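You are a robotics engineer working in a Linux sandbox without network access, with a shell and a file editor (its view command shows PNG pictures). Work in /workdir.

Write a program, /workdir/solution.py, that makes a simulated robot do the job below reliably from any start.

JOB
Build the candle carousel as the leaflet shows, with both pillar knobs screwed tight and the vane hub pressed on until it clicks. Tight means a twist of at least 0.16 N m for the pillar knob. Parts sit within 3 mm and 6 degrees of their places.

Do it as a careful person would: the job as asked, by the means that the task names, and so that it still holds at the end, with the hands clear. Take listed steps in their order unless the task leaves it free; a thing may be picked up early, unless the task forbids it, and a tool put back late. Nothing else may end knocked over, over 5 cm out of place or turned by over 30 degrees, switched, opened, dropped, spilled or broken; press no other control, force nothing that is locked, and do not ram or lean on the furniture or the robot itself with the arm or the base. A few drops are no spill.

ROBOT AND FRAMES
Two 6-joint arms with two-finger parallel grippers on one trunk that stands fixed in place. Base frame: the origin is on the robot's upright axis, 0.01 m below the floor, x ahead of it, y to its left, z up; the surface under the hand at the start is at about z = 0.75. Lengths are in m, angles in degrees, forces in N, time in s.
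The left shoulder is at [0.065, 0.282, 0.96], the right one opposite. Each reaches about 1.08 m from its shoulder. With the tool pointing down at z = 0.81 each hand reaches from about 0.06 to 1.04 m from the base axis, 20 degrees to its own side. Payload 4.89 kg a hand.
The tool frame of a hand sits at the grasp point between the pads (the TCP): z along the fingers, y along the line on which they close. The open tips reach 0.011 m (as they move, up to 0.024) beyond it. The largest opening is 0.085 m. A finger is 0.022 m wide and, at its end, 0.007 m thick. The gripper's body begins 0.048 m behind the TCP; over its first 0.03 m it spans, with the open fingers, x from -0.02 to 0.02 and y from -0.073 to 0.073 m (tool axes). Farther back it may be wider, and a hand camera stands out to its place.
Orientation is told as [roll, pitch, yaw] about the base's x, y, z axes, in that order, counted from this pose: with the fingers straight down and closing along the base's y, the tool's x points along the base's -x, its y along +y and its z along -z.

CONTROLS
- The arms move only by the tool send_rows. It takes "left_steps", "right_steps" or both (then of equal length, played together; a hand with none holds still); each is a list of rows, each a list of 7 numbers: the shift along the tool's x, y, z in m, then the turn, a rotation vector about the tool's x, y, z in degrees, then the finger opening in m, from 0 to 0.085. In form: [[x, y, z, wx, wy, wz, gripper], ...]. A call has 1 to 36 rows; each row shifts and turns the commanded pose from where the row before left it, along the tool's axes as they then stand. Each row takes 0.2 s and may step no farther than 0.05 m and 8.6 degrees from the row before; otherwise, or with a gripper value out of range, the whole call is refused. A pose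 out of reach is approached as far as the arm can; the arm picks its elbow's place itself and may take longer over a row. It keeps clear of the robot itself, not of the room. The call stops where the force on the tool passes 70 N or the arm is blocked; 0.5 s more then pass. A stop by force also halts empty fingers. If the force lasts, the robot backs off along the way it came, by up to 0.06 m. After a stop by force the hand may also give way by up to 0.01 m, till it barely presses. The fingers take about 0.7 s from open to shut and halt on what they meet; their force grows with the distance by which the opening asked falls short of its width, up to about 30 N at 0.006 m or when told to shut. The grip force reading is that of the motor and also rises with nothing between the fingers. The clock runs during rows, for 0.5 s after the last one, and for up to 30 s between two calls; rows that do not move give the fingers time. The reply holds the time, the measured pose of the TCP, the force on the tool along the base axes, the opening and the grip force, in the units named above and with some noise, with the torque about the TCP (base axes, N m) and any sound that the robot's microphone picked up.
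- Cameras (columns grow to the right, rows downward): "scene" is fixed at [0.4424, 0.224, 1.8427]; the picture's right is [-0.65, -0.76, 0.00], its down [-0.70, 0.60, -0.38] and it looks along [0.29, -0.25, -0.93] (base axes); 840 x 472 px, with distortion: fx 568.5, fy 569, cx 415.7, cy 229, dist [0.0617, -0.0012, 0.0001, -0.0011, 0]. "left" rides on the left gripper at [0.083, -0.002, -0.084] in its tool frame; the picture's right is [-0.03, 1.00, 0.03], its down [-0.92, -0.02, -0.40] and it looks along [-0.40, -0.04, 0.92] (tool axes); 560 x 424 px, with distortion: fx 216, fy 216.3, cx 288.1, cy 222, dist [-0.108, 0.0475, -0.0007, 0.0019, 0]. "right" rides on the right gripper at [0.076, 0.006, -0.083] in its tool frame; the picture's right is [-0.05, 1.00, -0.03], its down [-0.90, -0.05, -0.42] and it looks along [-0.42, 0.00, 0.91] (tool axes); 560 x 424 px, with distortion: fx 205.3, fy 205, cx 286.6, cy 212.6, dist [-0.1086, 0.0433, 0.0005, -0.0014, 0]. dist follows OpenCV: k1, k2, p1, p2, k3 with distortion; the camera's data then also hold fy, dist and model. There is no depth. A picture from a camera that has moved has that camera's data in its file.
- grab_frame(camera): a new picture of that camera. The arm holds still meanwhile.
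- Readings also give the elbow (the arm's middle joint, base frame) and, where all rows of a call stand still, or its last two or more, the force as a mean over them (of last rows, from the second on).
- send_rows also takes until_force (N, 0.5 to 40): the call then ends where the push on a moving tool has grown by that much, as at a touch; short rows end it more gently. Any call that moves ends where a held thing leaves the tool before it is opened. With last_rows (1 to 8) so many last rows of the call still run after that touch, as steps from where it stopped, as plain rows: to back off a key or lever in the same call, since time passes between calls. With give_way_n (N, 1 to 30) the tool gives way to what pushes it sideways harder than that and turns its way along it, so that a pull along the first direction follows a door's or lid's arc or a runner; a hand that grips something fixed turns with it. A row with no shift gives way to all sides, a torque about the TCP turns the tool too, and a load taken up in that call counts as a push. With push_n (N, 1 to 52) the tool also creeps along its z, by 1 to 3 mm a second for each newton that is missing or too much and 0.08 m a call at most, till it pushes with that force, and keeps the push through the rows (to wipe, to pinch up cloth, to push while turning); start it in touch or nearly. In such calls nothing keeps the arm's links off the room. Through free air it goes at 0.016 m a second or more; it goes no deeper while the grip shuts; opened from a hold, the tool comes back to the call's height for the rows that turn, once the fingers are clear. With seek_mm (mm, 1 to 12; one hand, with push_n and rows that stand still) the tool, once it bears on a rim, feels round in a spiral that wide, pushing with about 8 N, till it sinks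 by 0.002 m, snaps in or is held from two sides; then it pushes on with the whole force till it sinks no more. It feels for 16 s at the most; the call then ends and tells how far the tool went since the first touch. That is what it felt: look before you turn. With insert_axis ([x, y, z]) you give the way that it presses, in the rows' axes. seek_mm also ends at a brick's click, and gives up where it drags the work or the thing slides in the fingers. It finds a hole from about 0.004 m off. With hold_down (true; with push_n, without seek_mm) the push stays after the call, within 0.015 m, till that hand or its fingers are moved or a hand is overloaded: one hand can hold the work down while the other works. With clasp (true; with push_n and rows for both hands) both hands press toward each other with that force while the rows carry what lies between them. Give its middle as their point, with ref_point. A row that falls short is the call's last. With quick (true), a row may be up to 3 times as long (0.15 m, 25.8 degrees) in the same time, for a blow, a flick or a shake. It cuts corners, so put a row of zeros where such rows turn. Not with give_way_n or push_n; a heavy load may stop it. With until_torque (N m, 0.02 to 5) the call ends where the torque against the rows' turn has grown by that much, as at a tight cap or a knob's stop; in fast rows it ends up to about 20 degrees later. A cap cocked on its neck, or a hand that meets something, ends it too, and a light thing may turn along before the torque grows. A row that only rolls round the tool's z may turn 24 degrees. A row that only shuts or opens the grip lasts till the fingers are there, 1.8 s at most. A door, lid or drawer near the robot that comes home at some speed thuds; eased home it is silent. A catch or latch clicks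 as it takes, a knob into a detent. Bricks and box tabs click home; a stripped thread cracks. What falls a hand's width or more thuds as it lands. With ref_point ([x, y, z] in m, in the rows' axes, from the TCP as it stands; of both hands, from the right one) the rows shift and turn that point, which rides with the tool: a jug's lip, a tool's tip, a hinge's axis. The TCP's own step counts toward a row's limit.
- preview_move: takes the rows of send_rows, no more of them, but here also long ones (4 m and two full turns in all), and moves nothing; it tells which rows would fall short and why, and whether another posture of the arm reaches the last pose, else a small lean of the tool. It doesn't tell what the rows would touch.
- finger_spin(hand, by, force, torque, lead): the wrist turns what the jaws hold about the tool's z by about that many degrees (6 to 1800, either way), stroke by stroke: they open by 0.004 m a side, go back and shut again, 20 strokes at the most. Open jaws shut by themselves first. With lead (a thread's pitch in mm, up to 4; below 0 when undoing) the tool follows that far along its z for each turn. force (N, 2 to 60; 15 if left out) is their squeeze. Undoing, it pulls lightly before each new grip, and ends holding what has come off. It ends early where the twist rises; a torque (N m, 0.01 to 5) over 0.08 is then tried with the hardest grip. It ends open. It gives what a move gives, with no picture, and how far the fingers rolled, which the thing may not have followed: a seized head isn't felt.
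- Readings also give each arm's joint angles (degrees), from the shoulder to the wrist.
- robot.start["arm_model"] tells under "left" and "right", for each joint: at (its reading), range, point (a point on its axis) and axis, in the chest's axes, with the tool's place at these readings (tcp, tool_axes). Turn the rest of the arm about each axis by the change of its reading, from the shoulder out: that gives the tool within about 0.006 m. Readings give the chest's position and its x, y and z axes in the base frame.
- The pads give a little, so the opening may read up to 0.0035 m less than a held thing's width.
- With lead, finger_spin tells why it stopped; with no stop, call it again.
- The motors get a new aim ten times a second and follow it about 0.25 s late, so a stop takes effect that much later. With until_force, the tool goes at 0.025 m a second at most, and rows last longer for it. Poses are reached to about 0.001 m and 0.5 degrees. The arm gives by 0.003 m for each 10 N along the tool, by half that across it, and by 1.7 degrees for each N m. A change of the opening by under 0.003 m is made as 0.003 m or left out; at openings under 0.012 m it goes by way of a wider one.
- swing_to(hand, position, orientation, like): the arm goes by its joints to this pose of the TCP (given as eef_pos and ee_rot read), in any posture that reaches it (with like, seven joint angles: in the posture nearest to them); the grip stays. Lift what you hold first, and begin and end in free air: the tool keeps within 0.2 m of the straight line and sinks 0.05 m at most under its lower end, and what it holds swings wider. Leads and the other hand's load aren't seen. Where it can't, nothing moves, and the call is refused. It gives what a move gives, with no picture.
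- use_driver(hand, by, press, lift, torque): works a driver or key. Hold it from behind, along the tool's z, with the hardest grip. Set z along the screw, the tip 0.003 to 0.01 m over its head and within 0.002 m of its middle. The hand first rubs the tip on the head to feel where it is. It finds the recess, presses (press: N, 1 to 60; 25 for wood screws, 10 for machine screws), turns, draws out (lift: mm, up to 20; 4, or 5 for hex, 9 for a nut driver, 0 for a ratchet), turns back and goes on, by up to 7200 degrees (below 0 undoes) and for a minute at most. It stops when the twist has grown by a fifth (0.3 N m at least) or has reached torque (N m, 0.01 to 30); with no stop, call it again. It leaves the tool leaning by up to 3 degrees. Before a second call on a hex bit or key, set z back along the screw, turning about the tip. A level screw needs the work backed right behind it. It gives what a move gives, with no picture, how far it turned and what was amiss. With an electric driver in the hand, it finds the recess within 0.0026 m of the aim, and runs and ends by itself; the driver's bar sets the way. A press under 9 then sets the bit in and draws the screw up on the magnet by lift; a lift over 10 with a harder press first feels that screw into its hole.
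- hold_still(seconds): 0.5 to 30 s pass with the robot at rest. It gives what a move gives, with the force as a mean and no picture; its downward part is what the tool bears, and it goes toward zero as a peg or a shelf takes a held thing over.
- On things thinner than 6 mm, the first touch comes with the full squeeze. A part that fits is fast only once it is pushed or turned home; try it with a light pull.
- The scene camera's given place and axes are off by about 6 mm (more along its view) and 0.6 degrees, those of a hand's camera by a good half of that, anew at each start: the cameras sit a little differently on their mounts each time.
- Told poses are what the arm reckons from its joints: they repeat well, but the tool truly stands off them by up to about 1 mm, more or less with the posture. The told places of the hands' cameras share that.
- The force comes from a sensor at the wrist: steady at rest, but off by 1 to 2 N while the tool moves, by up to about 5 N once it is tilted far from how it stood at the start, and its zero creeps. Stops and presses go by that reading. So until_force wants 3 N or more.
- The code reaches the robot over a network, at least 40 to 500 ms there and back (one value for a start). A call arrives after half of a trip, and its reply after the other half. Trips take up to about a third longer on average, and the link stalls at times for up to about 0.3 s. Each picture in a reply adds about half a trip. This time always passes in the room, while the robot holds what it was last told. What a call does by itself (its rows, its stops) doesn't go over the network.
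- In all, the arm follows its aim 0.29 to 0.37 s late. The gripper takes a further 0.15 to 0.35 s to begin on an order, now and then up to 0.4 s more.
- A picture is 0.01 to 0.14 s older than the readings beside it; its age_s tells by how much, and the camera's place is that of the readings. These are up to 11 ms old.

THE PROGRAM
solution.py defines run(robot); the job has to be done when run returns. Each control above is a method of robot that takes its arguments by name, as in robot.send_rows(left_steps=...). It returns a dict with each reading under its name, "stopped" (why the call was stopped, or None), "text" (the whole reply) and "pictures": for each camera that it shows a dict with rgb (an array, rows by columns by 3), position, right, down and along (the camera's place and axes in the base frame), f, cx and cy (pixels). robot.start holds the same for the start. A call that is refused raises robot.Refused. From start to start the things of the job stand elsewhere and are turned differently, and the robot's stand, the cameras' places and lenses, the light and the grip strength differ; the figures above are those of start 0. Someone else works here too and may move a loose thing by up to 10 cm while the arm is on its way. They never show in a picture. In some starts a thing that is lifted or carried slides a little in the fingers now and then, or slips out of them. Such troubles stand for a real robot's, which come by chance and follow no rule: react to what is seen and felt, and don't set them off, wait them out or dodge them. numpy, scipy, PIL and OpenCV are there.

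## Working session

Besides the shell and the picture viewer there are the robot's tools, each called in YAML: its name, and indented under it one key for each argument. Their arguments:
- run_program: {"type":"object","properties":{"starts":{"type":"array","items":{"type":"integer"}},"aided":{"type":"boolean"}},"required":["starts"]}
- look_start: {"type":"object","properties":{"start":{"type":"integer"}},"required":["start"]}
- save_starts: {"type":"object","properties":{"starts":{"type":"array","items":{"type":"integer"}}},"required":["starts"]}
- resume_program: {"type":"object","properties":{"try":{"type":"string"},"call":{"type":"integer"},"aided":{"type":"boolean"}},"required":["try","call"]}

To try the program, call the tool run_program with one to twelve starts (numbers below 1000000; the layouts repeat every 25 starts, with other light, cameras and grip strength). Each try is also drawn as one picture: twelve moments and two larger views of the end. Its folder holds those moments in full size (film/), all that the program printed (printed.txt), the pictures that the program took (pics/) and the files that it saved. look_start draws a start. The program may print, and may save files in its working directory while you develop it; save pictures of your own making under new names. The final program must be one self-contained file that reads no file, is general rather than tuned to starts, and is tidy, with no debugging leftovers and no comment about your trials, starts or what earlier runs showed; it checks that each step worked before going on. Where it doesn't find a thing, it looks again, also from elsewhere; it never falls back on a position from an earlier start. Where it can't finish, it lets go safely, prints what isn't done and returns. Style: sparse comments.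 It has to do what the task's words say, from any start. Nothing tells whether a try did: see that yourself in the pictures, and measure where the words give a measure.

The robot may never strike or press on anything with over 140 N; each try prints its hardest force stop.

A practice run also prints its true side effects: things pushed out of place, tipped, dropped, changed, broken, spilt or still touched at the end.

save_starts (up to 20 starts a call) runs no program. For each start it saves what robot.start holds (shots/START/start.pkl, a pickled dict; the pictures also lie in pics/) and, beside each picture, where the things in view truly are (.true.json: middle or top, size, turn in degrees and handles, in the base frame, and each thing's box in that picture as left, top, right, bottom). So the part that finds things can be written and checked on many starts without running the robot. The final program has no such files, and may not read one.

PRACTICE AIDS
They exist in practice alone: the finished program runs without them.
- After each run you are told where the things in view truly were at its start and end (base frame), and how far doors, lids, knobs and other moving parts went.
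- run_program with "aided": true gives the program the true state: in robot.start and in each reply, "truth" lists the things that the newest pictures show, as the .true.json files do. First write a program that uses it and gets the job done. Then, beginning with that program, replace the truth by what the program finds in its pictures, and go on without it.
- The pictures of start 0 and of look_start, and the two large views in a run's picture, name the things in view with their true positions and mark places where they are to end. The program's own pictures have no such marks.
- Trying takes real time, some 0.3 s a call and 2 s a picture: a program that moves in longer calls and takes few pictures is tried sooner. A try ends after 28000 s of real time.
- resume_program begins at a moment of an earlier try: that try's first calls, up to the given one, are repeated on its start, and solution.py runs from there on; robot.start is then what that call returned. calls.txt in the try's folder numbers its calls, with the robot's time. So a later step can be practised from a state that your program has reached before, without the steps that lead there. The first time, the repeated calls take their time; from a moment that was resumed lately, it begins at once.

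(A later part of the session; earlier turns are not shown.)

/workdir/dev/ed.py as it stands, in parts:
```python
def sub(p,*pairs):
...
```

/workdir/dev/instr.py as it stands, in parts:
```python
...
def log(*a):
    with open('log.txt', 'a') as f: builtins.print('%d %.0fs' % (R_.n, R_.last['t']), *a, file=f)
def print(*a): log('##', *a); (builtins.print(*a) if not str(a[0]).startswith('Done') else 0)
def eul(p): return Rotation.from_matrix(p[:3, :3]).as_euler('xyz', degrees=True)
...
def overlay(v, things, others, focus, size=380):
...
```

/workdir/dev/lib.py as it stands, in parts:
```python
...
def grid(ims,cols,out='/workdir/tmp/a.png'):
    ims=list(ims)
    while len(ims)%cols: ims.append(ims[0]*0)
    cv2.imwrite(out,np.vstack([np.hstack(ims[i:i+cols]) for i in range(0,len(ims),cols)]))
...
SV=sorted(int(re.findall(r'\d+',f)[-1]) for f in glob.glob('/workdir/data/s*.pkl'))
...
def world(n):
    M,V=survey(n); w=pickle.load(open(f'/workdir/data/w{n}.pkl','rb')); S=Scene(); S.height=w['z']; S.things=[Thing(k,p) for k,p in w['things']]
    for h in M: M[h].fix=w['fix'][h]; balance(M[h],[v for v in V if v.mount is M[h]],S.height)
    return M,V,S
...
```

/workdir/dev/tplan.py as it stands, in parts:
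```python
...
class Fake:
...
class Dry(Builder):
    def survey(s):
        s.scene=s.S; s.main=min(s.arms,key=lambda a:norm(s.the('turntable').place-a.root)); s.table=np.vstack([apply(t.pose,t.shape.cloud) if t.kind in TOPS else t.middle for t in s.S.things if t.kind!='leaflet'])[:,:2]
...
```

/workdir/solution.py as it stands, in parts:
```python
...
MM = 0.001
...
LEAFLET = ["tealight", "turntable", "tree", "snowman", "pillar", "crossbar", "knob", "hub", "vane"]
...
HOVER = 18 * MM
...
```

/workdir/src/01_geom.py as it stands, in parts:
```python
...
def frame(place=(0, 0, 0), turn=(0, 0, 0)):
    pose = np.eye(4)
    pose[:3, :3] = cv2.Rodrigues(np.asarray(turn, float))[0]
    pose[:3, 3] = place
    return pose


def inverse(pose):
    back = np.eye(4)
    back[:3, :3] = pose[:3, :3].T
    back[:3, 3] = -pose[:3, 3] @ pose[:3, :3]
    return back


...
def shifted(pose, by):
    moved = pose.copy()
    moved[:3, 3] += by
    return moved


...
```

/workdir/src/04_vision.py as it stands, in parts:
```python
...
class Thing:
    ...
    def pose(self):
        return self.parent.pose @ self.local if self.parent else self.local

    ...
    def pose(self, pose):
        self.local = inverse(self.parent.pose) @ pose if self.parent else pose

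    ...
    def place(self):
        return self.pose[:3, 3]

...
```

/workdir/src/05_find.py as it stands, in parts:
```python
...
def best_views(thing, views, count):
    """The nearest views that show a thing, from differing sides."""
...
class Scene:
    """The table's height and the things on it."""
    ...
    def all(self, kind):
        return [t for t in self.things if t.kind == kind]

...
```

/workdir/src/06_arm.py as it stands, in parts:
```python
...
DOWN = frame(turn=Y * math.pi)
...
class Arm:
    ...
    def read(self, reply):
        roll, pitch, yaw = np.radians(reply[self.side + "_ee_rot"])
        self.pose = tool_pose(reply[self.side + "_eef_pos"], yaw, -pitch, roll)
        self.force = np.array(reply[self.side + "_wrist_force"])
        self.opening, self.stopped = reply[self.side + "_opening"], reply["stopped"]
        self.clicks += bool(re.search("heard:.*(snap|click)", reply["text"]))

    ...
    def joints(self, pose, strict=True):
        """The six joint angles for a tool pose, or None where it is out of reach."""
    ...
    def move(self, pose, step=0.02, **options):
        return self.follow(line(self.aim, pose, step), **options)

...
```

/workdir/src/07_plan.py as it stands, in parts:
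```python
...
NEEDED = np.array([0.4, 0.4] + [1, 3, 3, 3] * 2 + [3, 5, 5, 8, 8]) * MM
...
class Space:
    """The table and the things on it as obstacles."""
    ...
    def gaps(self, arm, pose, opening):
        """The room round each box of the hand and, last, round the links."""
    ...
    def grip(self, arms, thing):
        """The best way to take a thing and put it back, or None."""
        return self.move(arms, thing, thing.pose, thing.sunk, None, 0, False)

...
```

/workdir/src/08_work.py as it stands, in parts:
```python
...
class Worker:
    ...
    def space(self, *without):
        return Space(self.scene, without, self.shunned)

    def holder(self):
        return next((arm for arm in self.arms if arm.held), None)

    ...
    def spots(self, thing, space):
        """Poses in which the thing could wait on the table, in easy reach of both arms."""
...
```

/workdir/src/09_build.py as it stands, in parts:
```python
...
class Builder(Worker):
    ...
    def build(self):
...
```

```bash
cd /workdir && cat dev/mk.sh dev/instr.py dev/lg.sh dev/ov.py dev/ed.py dev/lib.py
```

```text
#!/bin/sh
cd /workdir; cat src/*.py dev/instr.py > solution.py; python3 -c "import ast;ast.parse(open('solution.py').read())"


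# ======== dev instrumentation
import os, pickle, time, glob, traceback, builtins
np.set_printoptions(precision=1, suppress=True, linewidth=200)
class Rec:
    def __init__(s, r): s.r, s.start, s.Refused, s.n, s.last, s.truth = r, r.start, r.Refused, 0, r.start, []
    def __getattr__(s, name):
        def call(**k):
            s.n += 1; rep = getattr(s.r, name)(**k)
            if 'right_eef_pos' in rep: s.last = rep
            if name == 'grab_frame':
                s.truth = rep.get('truth') or []; rep['pictures'][k['camera']]['n'] = s.n; rep['pictures'][k['camera']]['truth'] = s.truth
            else:
                h = k.get('hand') or ('left' if 'left_steps' in k else 'right'); F = np.array(rep[h + '_wrist_force'])
                snd = [l for l in rep['text'].split('\n') if 'heard' in l]
                if rep['stopped'] or snd or norm(F) > 7 or name != 'send_rows':
                    log('   ', name[:4], h[0], {a: b for a, b in k.items() if 'steps' not in a}, 'F', F, 'g%.1f' % (rep[h + '_opening'] / MM), (rep['stopped'] or '')[:130], snd or '')
            return rep
        return call
def log(*a):
    with open('log.txt', 'a') as f: builtins.print('%d %.0fs' % (R_.n, R_.last['t']), *a, file=f)
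def print(*a): log('##', *a); (builtins.print(*a) if not str(a[0]).startswith('Done') else 0)
def eul(p): return Rotation.from_matrix(p[:3, :3]).as_euler('xyz', degrees=True)
TN = {'base': 'carousel base', 'tree': 'fir tree', 'tealight': 'tealight', 'knob': 'knob', 'hub': 'hub'}
def terr(t, truth):
    if isinstance(truth, dict): truth = truth.get('things', [])
    c = [x for x in truth if x['name'].endswith(TN.get(t.kind, t.kind))]
    mid = apply(t.pose, Z * .078) if t.kind == 'base' else t.middle
    if not c: return '-'
    x = min(c, key=lambda x: norm(mid - x['centre'])); return f"err{(mid - x['centre']) / MM} tilt {lean(t.pose) / DEG:.1f}/{x['tilt']}"
def overlay(v, things, others, focus, size=380):
    uv = v.project(apply(focus.pose, focus.shape.points)); lo, hi = np.maximum(uv.min(0) - 25, 0), np.minimum(uv.max(0) + 25, v.size)
    k = size / max((hi - lo).max(), 10); c = (lo + hi) / 2; M = np.array([[k, 0, size / 2 - k * c[0]], [0, k, size / 2 - k * c[1]]])
    im = cv2.warpAffine(v.rgb, M, (size, size), flags=cv2.INTER_CUBIC)[:, :, ::-1].copy()
    for t in things:
        o = Outline(t, v, others)
        if len(o.points) > 3:
            for p in o.pixels() @ M[:, :2].T + M[:, 2]: cv2.circle(im, (int(p[0] * 16), int(p[1] * 16)), 12, (255, 255, 0) if t is focus else (255, 0, 255), -1, cv2.LINE_AA, 4)
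    cv2.putText(im, f'{v.raw["n"]} {v.mount.side} {focus.kind}', (2, 12), 0, .45, (0, 255, 0)); return im
def dump(B):
    T = B.scene.things; ref = lambda p: None if p is None else ('t', T.index(p)) if isinstance(p, Thing) else ('a', B.arms.index(p))
    return dict(B={k: v for k, v in vars(B).items() if k not in ('robot', 'scene', 'arms', 'main', 'survey')}, main=ref(getattr(B, 'main', None)), z=B.scene.height,
        T=[dict(vars(t), shape=None, parent=ref(t.parent)) for t in T],
        A=[dict({k: v for k, v in vars(a).items() if k not in ('robot', 'hands')}, held=ref(a.held), grasp=vars(a.grasp) if getattr(a, 'grasp', None) else None) for a in B.arms])
def load(d, robot, cls=None):
    B = object.__new__(cls or Builder); vars(B).update(d['B']); B.robot = robot
    T = [object.__new__(Thing) for _ in d['T']]; B.arms = [object.__new__(Arm) for _ in d['A']]; B.scene = Scene(d['z'], T)
    ref = lambda r: r and (T if r[0] == 't' else B.arms)[r[1]]; B.main = ref(d['main'])
    for t, e in zip(T, d['T']): vars(t).update(vars(Thing(e['kind'], None))); vars(t).update(e, shape=SHAPES[e['kind']], parent=ref(e['parent']))
    for a, e in zip(B.arms, d['A']):
        g = None
        if e['grasp']: g = object.__new__(Grasp); vars(g).update(e['grasp'])
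        vars(a).update(e, robot=robot, hands={}, held=ref(e['held']), grasp=g)
    return B
def wrap_(cls, name):
    def deco(f):
        old = getattr(cls, name); setattr(cls, name, lambda s, *a, **k: f(old, s, *a, **k))
    return deco
def instrument():
    @wrap_(View, '__init__')
    def _(old, s, pic, *a): old(s, pic, *a); s.raw = pic
    @wrap_(Worker, 'look')
    def _(old, s, arm):
        v = old(s, arm); pickle.dump((dict(v.raw, rgb=cv2.imencode('.png', v.rgb)[1]), arm.side, dump(s)), open(f'v/{v.raw["n"]}.pkl', 'wb')); return v
    @wrap_(Worker, 'find_lost')
    def _(old, s):
        pickle.dump(dump(s), open(f'ck/{R_.n}.pkl', 'wb')); L = R_.last
        with open('ck/index.txt', 'a') as f: builtins.print(R_.n, L['t'], *L['right_eef_pos'], *L['left_eef_pos'], file=f)
        log('-- ck cpu%.0f' % time.process_time()); lost = [t for t in s.scene.things if t.lost]; old(s)
        for t in lost: log('found', t.kind, t.place / MM, eul(t.pose), terr(t, R_.truth))
    @wrap_(Worker, 'confirm')
    def _(old, s, t, views):
        p = t.place.copy(); r = old(s, t, views)
        log('  confirm', t.kind, r, '%.2f' % rating(t, views, s.scene.things), 'moved', (t.place - p) / MM, terr(t, R_.truth))
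        cv2.imwrite(f'ov/{R_.n:04d}_c_{t.kind}.jpg', overlay(views[-1], [t], s.scene.things, t)); return r
    @wrap_(Worker, 'pick')
    def _(old, s, m):
        log('PICK', m.thing.kind, m.arm.side, m.thing.place / MM, 'tool', eul(m.thing.pose @ m.hold @ DOWN), 'cost %.1f' % m.cost, 'final' * m.grasp.final); old(s, m)
        log('  opening %.1f of %.1f' % (m.arm.opening / MM, m.grasp.width / MM))
    @wrap_(Worker, 'set_down')
    def _(old, s, arm, g): log('SET', arm.held.kind, g[:3, 3] / MM); old(s, arm, g)
    @wrap_(Worker, 'feel_table')
    def _(old, s): h = old(s); log('table seen %.4f felt %.4f' % (s.scene.height, h)); return h
    @wrap_(Builder, 'turn_rotor')
    def _(old, s, r, a): log('TURN', r.kind, round(a / DEG)); old(s, r, a)
    @wrap_(Builder, 'mount')
    def _(old, s, arm, g): log('MOUNT', arm.held.kind, 'tool', eul(g @ inverse(arm.held.local) @ DOWN)); old(s, arm, g)
    @wrap_(Worker, 'release')
    def _(old, s, arm): log('  release at', (arm.held.place - Z * s.scene.height) / MM, 'F', arm.force); return old(s, arm)
    @wrap_(Builder, 'measure')
    def _(old, s, views, bearers, thing=None):
        parts = [*bearers] + [thing] * bool(thing); before = [p.local for p in parts]; r = old(s, views, bearers, thing)
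        truth = [x for v in views for x in (v.raw['truth'].get('things', []) if isinstance(v.raw['truth'], dict) else v.raw['truth'])]
        log('  m%d' % len(views), ' | '.join(f'{p.kind} {sc:.2f} d{(p.local - b)[:3, 3] / MM} r{turn_of(p.local @ inverse(b)) / DEG} {terr(p, truth)}' for p, b, sc in zip(parts, before, r)))
        cv2.imwrite(f'ov/{R_.n:04d}_m_{parts[-1].kind}.jpg', np.hstack([overlay(v, parts, s.scene.things, parts[-1]) for v in views])); return r
run_ = run
def run(robot):
    global R_, Builder
    R_ = Rec(robot); instrument()
    for d in ('ck', 'ov', 'v'): os.makedirs(d, exist_ok=True)
    S = robot.start
    if S['t'] > 1:
        key = np.array([S['t'] / 3000, *S['right_eef_pos'], *S['left_eef_pos']]); c = []
        for f in glob.glob('/workdir/runs/*/ck/index.txt'):
            for l in open(f):
                n, *x = map(float, l.split()); x[0] /= 3000; c.append((norm(key - x), f.replace('index.txt', '%d.pkl' % n), int(n)))
        e, f, R_.n = min(c); log('resume', f, e); B = load(pickle.load(open(f, 'rb')), R_); B.survey = lambda: None
        cls = Builder; cls.__new__ = lambda *a: B; cls.__init__ = lambda *a: None
    try: run_(R_)
    except Exception: log(traceback.format_exc()); builtins.print(traceback.format_exc().split('\n')[-2])
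    log('END cpu%.0f' % time.process_time())
#!/bin/sh
# lg.sh run from to
awk -v a=${2:-0} -v b=${3:-99999} '$1+0>=a && $1+0<=b || $1+0==0' /workdir/runs/$1/log.txt | grep -v -e '-- ck' | sed -E "s/ +/ /g; s/\[ /[/g; s/ \]/]/g; s/stopped in row ([0-9]+) \([a-z]+ hand\): the force on the tool changed.*/STOP\1/; s/'until_force': /uf/; s/, 'give_way_n': / gw/; s/-0\.( |\])/0\1/g; s/([0-9])\.( |\])/\1\2/g; s/tilt 0.0\/0//g; s/err\[[^]]*[0-9]{2}[^]]*\]( tilt [0-9.\/]*)?//g; s/([ [-])0\./\1./g; s/^([0-9]+) [0-9]+s/\1/; s/r\[0 0 (-?\.[0-4]|0)\]//g; s/ +/ /g"
import sys,glob,cv2,numpy as np
r=sys.argv[1]; ims=[]
for n in sys.argv[2:]:
    if '_' in n: r=n; continue
    for f in sorted(glob.glob(f'/workdir/runs/{r}/ov/{int(n):04d}_*')):
        im=cv2.imread(f); ims+=[im[:,i:i+380] for i in range(0,im.shape[1],380)]
c=min(4,len(ims))
while len(ims)%c: ims.append(ims[0]*0)
cv2.imwrite('/workdir/tmp/a.png',np.vstack([np.hstack(ims[i:i+c]) for i in range(0,len(ims),c)]))
def sub(p,*pairs):
    import glob; p=glob.glob('/workdir/'+p+'*')[0]; s=open(p).read()
    for x in pairs:
        if len(x)==3:
            assert s.count(x[0])==1,(p,x[0],s.count(x[0])); a=s.index(x[0]); b=s.index(x[1],a+1) if x[1] else len(s); s=s[:a]+x[2]+s[b:]
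        else:
            assert s.count(x[0])==1,(p,x[0],s.count(x[0])); s=s.replace(*x)
    open(p,'w').write(s)
import os; os.environ['OPENBLAS_NUM_THREADS']='1'
import glob,pickle,sys,time,json
for f in sorted(glob.glob('/workdir/src/*.py')): exec(compile(open(f).read(),f,'exec'))
np.set_printoptions(precision=4,suppress=True,linewidth=200)
hand_shape=lambda g,l:Hand(g,l).shape
class Mnt:
    def __init__(s,fix=None): s.fix=np.eye(4) if fix is None else fix
def pview(f,mounts):
    c=pickle.load(open(f,'rb')); T=frame(c['tool'][0]); T[:3,:3]=c['tool'][1]
    v=View(c,mounts[c['hand']]); v.blockers=[(hand_shape(c['g'],inverse(T)@v.told),T)]; v.name=f.split('/')[-1]; v.hand=c['hand']; v.tool=T; return v
def asdict(v):
    P=v.pose; return dict(rgb=v.rgb,position=P[:3,3],right=P[:3,0],down=P[:3,1],along=P[:3,2],f=v.focal[0],fy=v.focal[1],cx=v.centre[0],cy=v.centre[1],dist=v.dist)
def overlay(v,things,others=(),size=420,pad=12,found=False,box=None):
    uv=np.vstack([v.project(apply(t.pose,t.shape.points)) for t in things]); lo,hi=np.maximum(uv.min(0)-pad,0),np.minimum(uv.max(0)+pad,v.size)
    if box is not None: lo,hi=np.array(box[:2]),np.array(box[2:])
    k=size/max((hi-lo).max(),10); c=(lo+hi)/2; M=np.array([[k,0,size/2-k*c[0]],[0,k,size/2-k*c[1]]])
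    im=cv2.warpAffine(v.rgb,M,(size,size),flags=cv2.INTER_CUBIC)[:,:,::-1].copy()
    for t in things:
        o=Outline(t,v,others)
        if len(o.points)<4: continue
        for p in o.pixels()@M[:,:2].T+M[:,2]: cv2.circle(im,(int(p[0]*16),int(p[1]*16)),10,(255,255,0),-1,cv2.LINE_AA,4)
    cv2.putText(im,getattr(v,'name',''),(2,12),0,.4,(0,255,0)); return im
def grid(ims,cols,out='/workdir/tmp/a.png'):
    ims=list(ims)
    while len(ims)%cols: ims.append(ims[0]*0)
    cv2.imwrite(out,np.vstack([np.hstack(ims[i:i+cols]) for i in range(0,len(ims),cols)]))
from ortho import truth
import re
NAMES={'carousel base':'base','fir tree':'tree','cream tealight':'tealight'}
def survey(n):
    M={h:Mnt() for h in('right','left')}; V=[]
    for i,c in enumerate(pickle.load(open(f'/workdir/data/s{n}.pkl','rb'))):
        v=View(c,M[c['hand']]); v.blockers=[(hand_shape(c['g'],inverse(c['tool'])@v.told),c['tool'])]; v.name=f'{n}:{i}'; v.tool=c['tool']; V.append(v)
    return M,V
SV=sorted(int(re.findall(r'\d+',f)[-1]) for f in glob.glob('/workdir/data/s*.pkl'))
def eul(p): return Rotation.from_matrix(p[:3,:3]).as_euler('xyz',degrees=True).round(1)
def world(n):
    M,V=survey(n); w=pickle.load(open(f'/workdir/data/w{n}.pkl','rb')); S=Scene(); S.height=w['z']; S.things=[Thing(k,p) for k,p in w['things']]
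    for h in M: M[h].fix=w['fix'][h]; balance(M[h],[v for v in V if v.mount is M[h]],S.height)
    return M,V,S
_s=open('/workdir/dev/instr.py').read(); exec(_s[_s.index('TN = '):_s.index('def overlay')]); exec(_s[_s.index('def dump'):_s.index('def wrap_')])
exec(_s[_s.index('def overlay'):_s.index('def dump')].replace('def overlay','def ovl'))
def saved(run,*ns,cls=None):
    raw=[pickle.load(open(f'/workdir/runs/{run}/v/{n}.pkl','rb')) for n in ns]; B=load(raw[-1][2],None,cls); V=[]
    for pic,side,_ in raw:
        pic['rgb']=cv2.imdecode(pic['rgb'],1); a=B.arms[side=='left']; a.picture=lambda:pic; v=B.look(a); v.raw=pic; V.append(v); del a.picture
    return B,V
```

```bash
cd /workdir && cat dev/tplan.py dev/t2.py; ls dev runs; df -h . | tail -1; free -g; nproc
```

```text
exec(open('lib.py').read())
import io,contextlib,traceback
class Fake:
    class Refused(Exception): pass
    def __init__(s,V):
        s.P={h:tool_pose((.55,y,1.05)) for h,y in(('right',-.45),('left',.45))}; s.g={h:.085 for h in s.P}; s.t=0; s.B=None
        s.br={'right':inverse(V[0].tool)@V[0].told,'left':inverse(V[8].tool)@V[8].told}; s.V=V; s.start=s.reply(); s.pics=0
    def reply(s,stop=None):
        r=dict(stopped=stop,text='heard: snap',t=s.t)
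        for h,P in s.P.items():
            r.update({h+'_eef_pos':P[:3,3],h+'_ee_rot':Rotation.from_matrix((P@inverse(DOWN))[:3,:3]).as_euler('xyz',degrees=True),h+'_wrist_force':[0,0,0],h+'_ft_torque':[0,0,0],h+'_opening':s.g[h]})
        return r
    def send_rows(s,**k):
        for h in s.P:
            for r in k.get(h+'_steps',[]):
                assert norm(r[:3])<=.05 and norm(r[3:6])<=8.6,r
                s.P[h]=s.P[h]@frame(r[:3],np.radians(r[3:6])); s.g[h]=r[6] or s.width; s.t+=max(.2,norm(r[:3])/.025*('until_force' in k))
        s.t+=.9; return s.reply()
    def finger_spin(s,**k): s.t+=140; return s.reply('torque asked')
    def grab_frame(s,camera):
        s.pics+=1; d=asdict(s.V[0]); P=s.P[camera]@s.br[camera]; d.update(position=P[:3,3],right=P[:3,0],down=P[:3,1],along=P[:3,2]); return dict(pictures={camera:d})
class Dry(Builder):
    def survey(s):
        s.scene=s.S; s.main=min(s.arms,key=lambda a:norm(s.the('turntable').place-a.root)); s.table=np.vstack([apply(t.pose,t.shape.cloud) if t.kind in TOPS else t.middle for t in s.S.things if t.kind!='leaflet'])[:,:2]
    def audit(s,v): pass
    def locate(s,*a): pass
    def find_lost(s):
        for t in s.scene.things: t.lost=False
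    def confirm(s,*a): return True
    def measure(s,v,b,t=None): return [1]*5
    def pick(s,m):
        s.robot.width=m.grasp.width; s.log+=f' {m.thing.kind[:3]}{m.arm.side[0].upper()}{lean(m.thing.pose@m.hold@DOWN)/DEG:.0f}/{m.cost:.1f}'; Builder.pick(s,m)
    def set_down(s,a,g): s.log+='v'+(f'({norm(g[:3,3]-s.b0)*100:.0f}cm)' if a.held.kind=='base' else f'({norm(g[:3,3]-a.held.place)*100:.0f}cm)' if a.held.kind=='rack' else ''); Builder.set_down(s,a,g)
    def turn_rotor(s,r,a): s.log+=f' TW{a/DEG:.0f}'; Builder.turn_rotor(s,r,a)
    def watch(s,*a):
        r=Builder.watch(s,*a); s.log+='!nowatch'*(len(r)==1); return r
def one(n):
    M,V,S=world(n); R=Fake(V); B=Dry(R); B.S=S; B.log=''; B.b0=S.all('base')[0].place.copy(); t0=time.process_time(); o=io.StringIO()
    try:
        with contextlib.redirect_stdout(o): B.build(); B.withdraw()
        e='OK'
    except Unfinished as x: e='FAIL '+str(x)
    except Exception: e=traceback.format_exc()[-900:]
    tr=collections.Counter(l for l in o.getvalue().split('\n') if l.startswith('Try'))
    return f'{n} {e} cpu{time.process_time()-t0:.0f} t{R.t:.0f} p{R.pics}{B.log} {dict(tr) or ""}'
if __name__=='__main__':
    ns=[int(a) for a in sys.argv[1:]] or SV
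    if len(ns)==1:
        import cProfile,pstats
        p=cProfile.Profile(); print(p.runcall(one,ns[0])); pstats.Stats(p).strip_dirs().sort_stats('cumtime').print_stats(r'0\d_',22)
    else:
        import multiprocessing as mp
        for s in mp.get_context('fork').Pool(2).imap(one,ns): print(s,flush=True)
src=open('tplan.py').read().split("if __name__")[0]; exec(src)
def two(n):
    M,V,S=world(n); R=Fake(V); B=Dry(R); B.S=S; B.survey(); out=[]; ims=[]
    for t in S.things:
        if t.kind not in SEATS: continue
        done=LEAFLET[:LEAFLET.index(t.kind)]
        sp=Space(Scene(S.height,[u for u in S.things if u.kind not in done]),t); ok=False
        for a in B.arms:
            for g in grasps(t.kind,a):
                if not ok and sp.easiest(a,t.kind,g,g.pose,[t.pose],t.sunk): ok=True
        if not ok:
            best=[]
            for a in B.arms:
                for g in grasps(t.kind,a):
                    for s in symmetries(t.kind):
                        p=t.pose@s@g.pose
                        if a.joints(p) is not None:
                            G=sp.gaps(a,p,g.wide)-NEEDED; best.append((round(G.min()/MM,1),int(G.argmin()),a.side,eul(g.pose@DOWN).round().tolist(),a.joints(shifted(p,Z*t.sunk)) is not None,a.joints(backed(p)) is not None))
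            out.append(f'{n} {t.kind} {t.place} {eul(t.pose)} {sorted(best)[::-1][:2]}'); ims+=[overlay(v,[t],size=300,pad=25) for v in best_views(t,V,2)]
    return out,ims
import multiprocessing as mp
I=[]
for o,ims in mp.get_context('fork').Pool(2).imap(two,[int(a) for a in sys.argv[1:]] or SV):
    I+=ims
    for l in o: print(l)
if I: grid(I,6)
dev:
base0.py
base1.py
base2.py
cal0.py
cam.py
d9.py
dims.py
ed.py
exp.py
fix0.pkl
instr.py
lg.sh
lib.py
mk.sh
ortho.py
ov.py
q.py
rect.py
sheet.py
t1.py
t2.py
tdbg.py
tplan.py
tsurvey.py
x1.py

runs:
003_start0
004_start0
005_start0
006_start0
007_start0
007_start25
007_start50
008_start0
009_start0
009_start1
009_start2
010_start0
011_start0
011_start25
012_start0
013_start0
014_start0
015_start0
016_start0
017_start0
018_start0
019_start0
020_start0
021_start0
022_start0
023_start100
023_start101
023_start104
023_start105
023_start107
023_start108
023_start111
023_start112
023_start114
023_start118
023_start120
023_start123
025_start102
025_start103
025_start106
025_start109
025_start110
025_start113
025_start115
025_start116
025_start117
025_start119
025_start121
025_start122
027_start102
027_start114
028_start114
029_start114
/dev/vda        252G  3.0G   79G   4% /
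               total        used        free      shared  buff/cache   available
Mem:               3           0           3           0           0           3
Swap:              0           0           0
2
```

```bash
cd /workdir && git add -A src dev >/dev/null 2>&1; git commit -qm "rewrite" ; cd dev && cat > t3.py <<'E'
src=open('tplan.py').read().split("if __name__")[0]; exec(src)
def two(n):
    M,V,S=world(n); R=Fake(V); B=Dry(R); B.S=S; B.survey(); out=[]; ims=[]
    for t in S.all('vane'):
        done=LEAFLET[:LEAFLET.index(t.kind)]
        sp=Space(Scene(S.height,[u for u in S.things if u.kind not in done]),[t])
        m=sp.grip(B.arms,t)
        fin=sp.move(B.arms,t,t.pose,t.sunk,None,0,True)
        if not fin:
            out.append(f'{n} {t.place-Z*S.height} {eul(t.pose)} '+(f'{m.arm.side} cost {m.cost:.1f} hold {eul(m.hold@DOWN)} tool {eul(t.pose@m.hold@DOWN)}' if m else 'NONE'))
            ims+=[overlay(v,[t],size=300,pad=45) for v in best_views(t,V,2)]
    return out,ims
import multiprocessing as mp
I=[]
for o,ims in mp.get_context('fork').Pool(2).imap(two,[int(a) for a in sys.argv[1:]] or SV):
    I+=ims
    for l in o: print(l)
if I: grid(I,6)
E
time python3 t3.py 107 112 123
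```

```text
107 [ 0.7423 -0.0067  0.0119] [-34.    8.3  71.6] right cost 2.4 hold [30. -0. -0.] tool [-4.   8.3 71.6]
107 [ 0.8941 -0.1937  0.0115] [-35.8   8.6 148.2] right cost 2.5 hold [-30.6  10.4 173.9] tool [  5.7   3.4 -30.6]
107 [1.0252 0.0714 0.0117] [ -36.8    8.7 -104.6] left cost 3.9 hold [-67.9   4.6 168.9] tool [-30.3   1.7  69.3]
112 [0.7188 0.0435 0.0108] [-34.1   8.6  69.7] NONE
112 [0.6142 0.1555 0.0054] [-75.   -5.6 -87.7] right cost 2.7 hold [-75.   0. 180.] tool [ 0.   5.6 92.3]
123 [1.0607 0.1682 0.0117] [-37.3   8.9 -91.1] NONEbash: git: command not found

real	0m2.290s
user	0m3.116s
sys	0m0.109s
```

View /workdir/tmp/a.png

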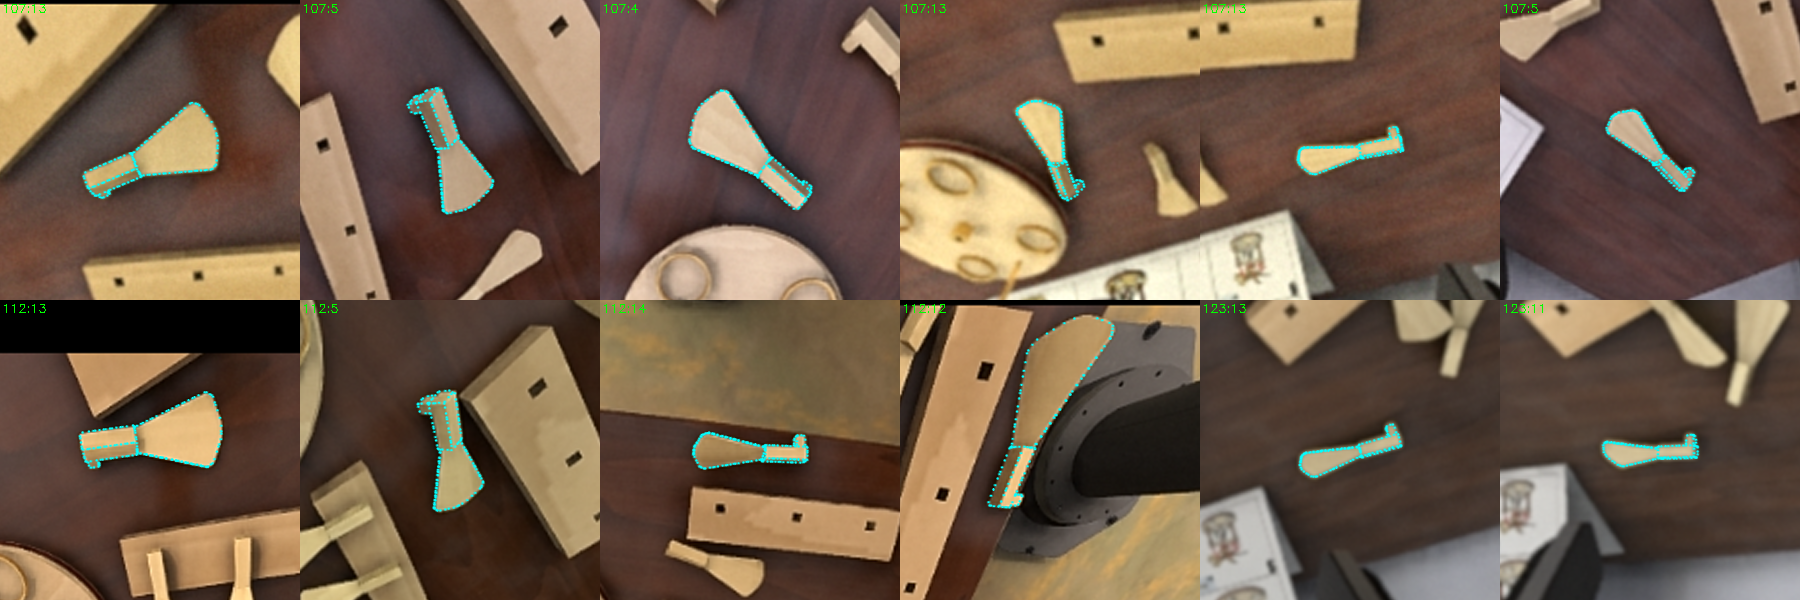

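```bash
cd /workdir && mkdir -p bak && cp -r src bak/src_a && cd dev && python3 - <<'E'
from ed import sub
sub('src/07',('''                        yield grasp(11.8 * (abs(math.cos(roll)) + abs(math.sin(roll))), 3.5, at=(18, 0, 5.9),
                                    turn=frame(turn=X * roll) @ flip, cost=1 + abs(math.sin(2 * roll)) / 2, final=False)
''','''                        askew = abs(math.sin(2 * roll))
                        for depth in (3.5, 1)[:1 + (askew < 0.6)]:
                            yield grasp(11.8 * math.sqrt(1 + askew), depth, at=(18, 0, 5.9), final=False,
                                        turn=frame(turn=X * roll) @ flip, cost=4.5 - depth + askew / 2)
'''))
sub('src/09',('''                move = space.move(self.arms, thing, thing.pose, thing.sunk, [spot], HOVER, False, limit)
''','''                above = [shifted(spot, Z * 5 * MM)]
                move = space.move(self.arms, thing, thing.pose, thing.sunk, above, HOVER, False, limit)
'''))
E
python3 tplan.py 107 112 123 100; /usr/bin/time -v python3 tsurvey.py 100 2>&1 | grep -e Maximum -e '^100' ; cat tsurvey.py
```

```text
107 OK cpu56 t1178 p182 teaR0/0.9 teaR0/0.9 teaR0/0.9 teaR0/0.9 turR0/0.0 treR25/2.1 TW-60 treR25/2.0 TW-60 snoR25/0.9 pilR35/1.5 pilR35/1.6 croR0/1.1 knoR0/0.8 knoR0/1.6 hubR0/0.2 vanR35/2.4 vanR41/1.9 vanR7/2.5v vanR35/2.3 vanL41/2.4v vanR35/2.5 vanR9/2.5v vanR35/2.6 vanL30/4.3v vanR35/2.8 
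112 OK cpu103 t1240 p184 teaR0/0.8 teaR0/0.9 teaR0/0.9 teaR0/0.9 turR0/0.0 treR25/2.5 treL45/4.3v TW-80 treR25/2.0 TW-120 snoR25/0.8 pilR55/2.6 pilR35/1.4 croR0/1.3 knoR0/1.1 knoR25/1.4v knoR0/0.9 hubR0/0.2 vanR9/2.0 vanR22/2.8 vanL49/3.1 vanL48/3.5 vanL18/3.6v vanR35/2.8 racR0/0.1v(3cm) TW120 vanR36/3.4 
123 OK cpu34 t1128 p178 basR0/0.0v(3cm) teaR0/0.8 teaR0/0.9 teaR0/1.6 teaR0/1.7 turR0/0.0 treR25/1.8 TW120 treR25/1.9 TW120 snoR25/0.7 pilR35/1.4 pilR35/1.5 croR0/1.3 knoR0/0.8 knoR0/0.9 hubR0/0.6 vanR41/1.9 vanR13/2.2 vanL48/2.8 vanL29/3.3 TW-40 vanL48/3.7 vanL37/6.3v vanR35/2.6 
100 FAIL there is no way to lay the vane down cpu34 t1035 p165 basR0/0.1v(1cm) teaR0/0.9 teaL0/0.8 teaR25/2.0 teaR0/1.4 turR0/0.0 TW60 treR25/1.8 TW120 treR25/1.9 TW120 snoR25/0.7 pilR35/1.6 pilR35/1.5 croR0/3.7 knoR0/0.9 knoR0/1.2 hubR0/0.6 vanL41/3.5 vanL49/2.8 vanL35/2.8 vanL3/2.4 vanL38/5.0 
exec(open('lib.py').read())
import cProfile,pstats
def one(n):
    M,V=survey(n); t0=time.process_time(); S=Scene(); S.survey(V); T=truth(n); z0=[t for t in T if t['name']=='carousel base'][0]['foot_top_z'][0]
    s=f'{n} {time.process_time()-t0:.0f}s z={S.height:.4f} '
    for k in KIT:
        s+=k[:3]+('!!MISSING' if len(S.all(k))<KIT[k] else '')+':'
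        for t in S.all(k):
            c=[norm(np.array(u['centre'])-Z*(z0-S.height)-t.middle*(1,1,1 if k!='base' else 0)-Z*(k=='base')*(S.height+.078)) for u in T if NAMES.get(u['name'],u['name'])==k]
            s+=f'{t.rating*100:.0f}'+(f'[!{min(c)*1e3:.0f}mm]' if len(c)==KIT[k] and min(c)>.003 else '')+(f'[lean{lean(t.pose)/DEG:.0f}]' if lean(t.pose)>.1 and not(k=='vane' and abs(lean(t.pose)/DEG-36)<5) else '')+' '
    pickle.dump(dict(z=S.height,fix={h:M[h].fix for h in M},things=[(t.kind,t.pose) for t in S.things]),open(f'/workdir/data/w{n}.pkl','wb'))
    return s
if __name__=='__main__':
    ns=[int(a) for a in sys.argv[1:]] or SV
    if len(ns)==1:
        p=cProfile.Profile(); print(p.runcall(one,ns[0])); pstats.Stats(p).sort_stats('cumtime').print_stats('src',12)
    else:
        import multiprocessing as mp
        for s in mp.get_context('fork').Pool(2).imap(one,ns): print(s)
```

```bash
cd /workdir/dev && cat > t4.py <<'E'
src=open('tplan.py').read().split("if __name__")[0]; exec(src)
M,V,S=world(int(sys.argv[1])); R=Fake(V); B=Dry(R); B.S=S; B.log=''; B.b0=S.all('base')[0].place.copy()
try: B.build()
except Unfinished as e:
    print(e, B.holder(), B.log[-100:])
    for t in S.all('vane'): print(t.place-Z*S.height,eul(t.pose),t.parent)
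    a=B.holder()
    if a:
        print(eul(a.pose@DOWN), eul(a.hold@DOWN), a.grasp.final)
        sp=B.space(a.held)
        for s in B.spots(a.held,sp):
            p=shifted(s,Z*.006)@inverse(a.held.local); print(s[:3,3],eul(p@DOWN),a.joints(p) is not None,((sp.gaps(a,p,a.grasp.wide)-NEEDED)/MM).round(1))
import resource; print(resource.getrusage(0).ru_maxrss/1e3)
E
python3 t4.py 100
```

```text
there is no way to lay the vane down None 35/1.5 croR0/3.7 knoR0/0.9 knoR0/1.2 hubR0/0.6 vanL41/3.5 vanL49/2.8 vanL35/2.8 vanL3/2.4 vanL38/5.0
[ 0.7845 -0.0026  0.181 ] [  0.    3.  173.2] <__main__.Thing object at 0x7ff8f5936190>
[ 0.8242 -0.0074  0.181 ] [-0.   3.  -6.8] <__main__.Thing object at 0x7ff8f5936190>
[ 0.8122 -0.0234  0.181 ] [ -0.    3.  -66.8] <__main__.Thing object at 0x7ff8f5936190>
[0.7965 0.0134 0.181 ] [ -0.    3.  113.2] <__main__.Thing object at 0x7ff8f5936190>
[0.6603 0.3469 0.0069] [ -74.9   -5.3 -105.6] None
[0.8163 0.011  0.181 ] [ 0.   3.  53.2] <__main__.Thing object at 0x7ff8f5936190>
218.008
```

```bash
cd /workdir/dev && python3 t3.py 2>&1 | grep -v -e 'hold \[-\?3[0-9]' -e 'hold \[-\?2[0-9]' -e 'hold \[ *-\?1\?[0-9]\.' ; python3 t3.py 100 >/dev/null
```

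```text
100 [0.6603 0.3469 0.0069] [ -74.9   -5.3 -105.6] left cost 6.1 hold [ -97.3    1.6 -168.1] tool [-22.6  -5.8  79. ]
101 [0.7154 0.0658 0.0108] [-32.8   8.2  82.6] NONE
103 [1.0066 0.279  0.0113] [ -35.2    9.3 -122.2] left cost 2.8 hold [ -45.    0. -180.] tool [-9.8 -9.3 57.8]
103 [0.9058 0.4224 0.0121] [ -35.1    9.  -102.6] left cost 2.5 hold [ -30.   -0. -180.] tool [ 5.1 -9.  77.4]
105 [0.6623 0.4034 0.0094] [ -55.6    2.  -160.8] NONE
105 [0.988 0.447 0.012] [-35.7   8.9 -80.8] left cost 2.7 hold [-45.6   8.5 171.5] tool [-9.2  2.9 97.3]
106 [0.941  0.2664 0.0099] [-35.5   8.1  87.4] left cost 2.7 hold [ 30.6 -10.4  -6.1] tool [-5.5 -3.8 88.6]
106 [0.9045 0.4029 0.0109] [-35.3   9.   75.1] NONE
107 [1.0252 0.0714 0.0117] [ -36.8    8.7 -104.6] left cost 3.9 hold [-67.9   4.6 168.9] tool [-30.3   1.7  69.3]
108 [0.5738 0.3304 0.0122] [-33.8   8.7 -87.3] left cost 6.2 hold [-75.3   3.1 168.4] tool [-40.6   0.4  84.8]
109 [0.7116 0.1467 0.0111] [-34.1   8.3  69.5] right cost 2.8 hold [ 30.6 -10.4  -6.1] tool [-4.1 -3.7 70.4]
109 [0.6784 0.3519 0.0111] [-36.4   8.7 172.6] left cost 3.6 hold [-53.1   7.3 170.4] tool [-15.9   2.8 -10.7]
110 [1.0411 0.1785 0.0114] [-36.1   8.8 -98.9] left cost 3.4 hold [-67.9   4.6 168.9] tool [-31.    1.4  74.9]
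110 [0.8441 0.1585 0.0114] [ -34.4    8.8 -121.2] left cost 2.5 hold [ -30.    0. -180.] tool [ 4.4 -8.8 58.8]
111 [0.6181 0.1245 0.0121] [ -35.7    9.  -106.2] right cost 5.9 hold [-75.3   3.1 168.4] tool [-38.7   0.4  66.3]
111 [0.9796 0.2491 0.0107] [-37.    8.4 -98.3] left cost 2.9 hold [-53.1   7.3 170.4] tool [-15.3   3.2  78.5]
112 [0.7188 0.0435 0.0108] [-34.1   8.6  69.7] NONE
112 [0.6142 0.1555 0.0054] [-75.   -5.6 -87.7] right cost 2.7 hold [-75.   0. 180.] tool [ 0.   5.6 92.3]
114 [0.7276 0.1646 0.0111] [-34.8   8.6 -97.5] right cost 2.5 hold [ -30.   -0. -180.] tool [ 4.8 -8.6 82.5]
116 [1.0287 0.0329 0.0114] [-35.3   8.5 177.2] left cost 3.2 hold [ -47.8  -17.4 -161.8] tool [-11.5 -33.1   2.1]
116 [1.0399 0.0968 0.0118] [-35.1   9.1 170.8] left cost 2.8 hold [ -32.5  -21.5 -166.9] tool [  6.  -33.9 -11.7]
118 [0.6708 0.5152 0.0114] [ -35.6    8.8 -143.4] left cost 2.6 hold [ -30.   -0. -180.] tool [ 5.6 -8.8 36.6]
118 [0.9545 0.4549 0.0121] [-36.2   8.8 -69.2] left cost 2.6 hold [45.  0. -0.] tool [  8.8   8.8 -69.2]
119 [1.0681 0.0819 0.0114] [-35.6   8.7 169.6] left cost 4.2 hold [ -47.8  -17.4 -161.8] tool [-11.2 -33.3  -5.7]
119 [0.9891 0.0262 0.0119] [ -35.4    9.  -139.9] left cost 3.3 hold [ -60.    0. -180.] tool [-24.6  -9.   40.1]
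121 [0.7488 0.1483 0.0111] [-35.7   8.1   3.3] right cost 6.2 hold [ 75.3  -3.1 -11.6] tool [38.9 -1.2 -4.3]
121 [0.9479 0.2664 0.0126] [-34.2   8.5  67.1] NONE
121 [1.0627 0.3411 0.0127] [-37.1   9.1 -98.9] left cost 3.1 hold [-67.9   4.6 168.9] tool [-30.    1.3  75.1]
122 [0.9473 0.2111 0.0112] [-35.9   8.3 135.6] left cost 2.5 hold [ -30.   -0. -180.] tool [  5.9  -8.3 -44.4]
122 [1.0382 0.2318 0.0115] [ -36.2    9.  -102.8] left cost 3.3 hold [-60.5   6.  169.6] tool [-23.5   2.   72.4]
123 [1.0607 0.1682 0.0117] [-37.3   8.9 -91.1] left cost 6.0 hold [-75.3   3.1 168.4] tool [-37.2   0.6  81.6]
```

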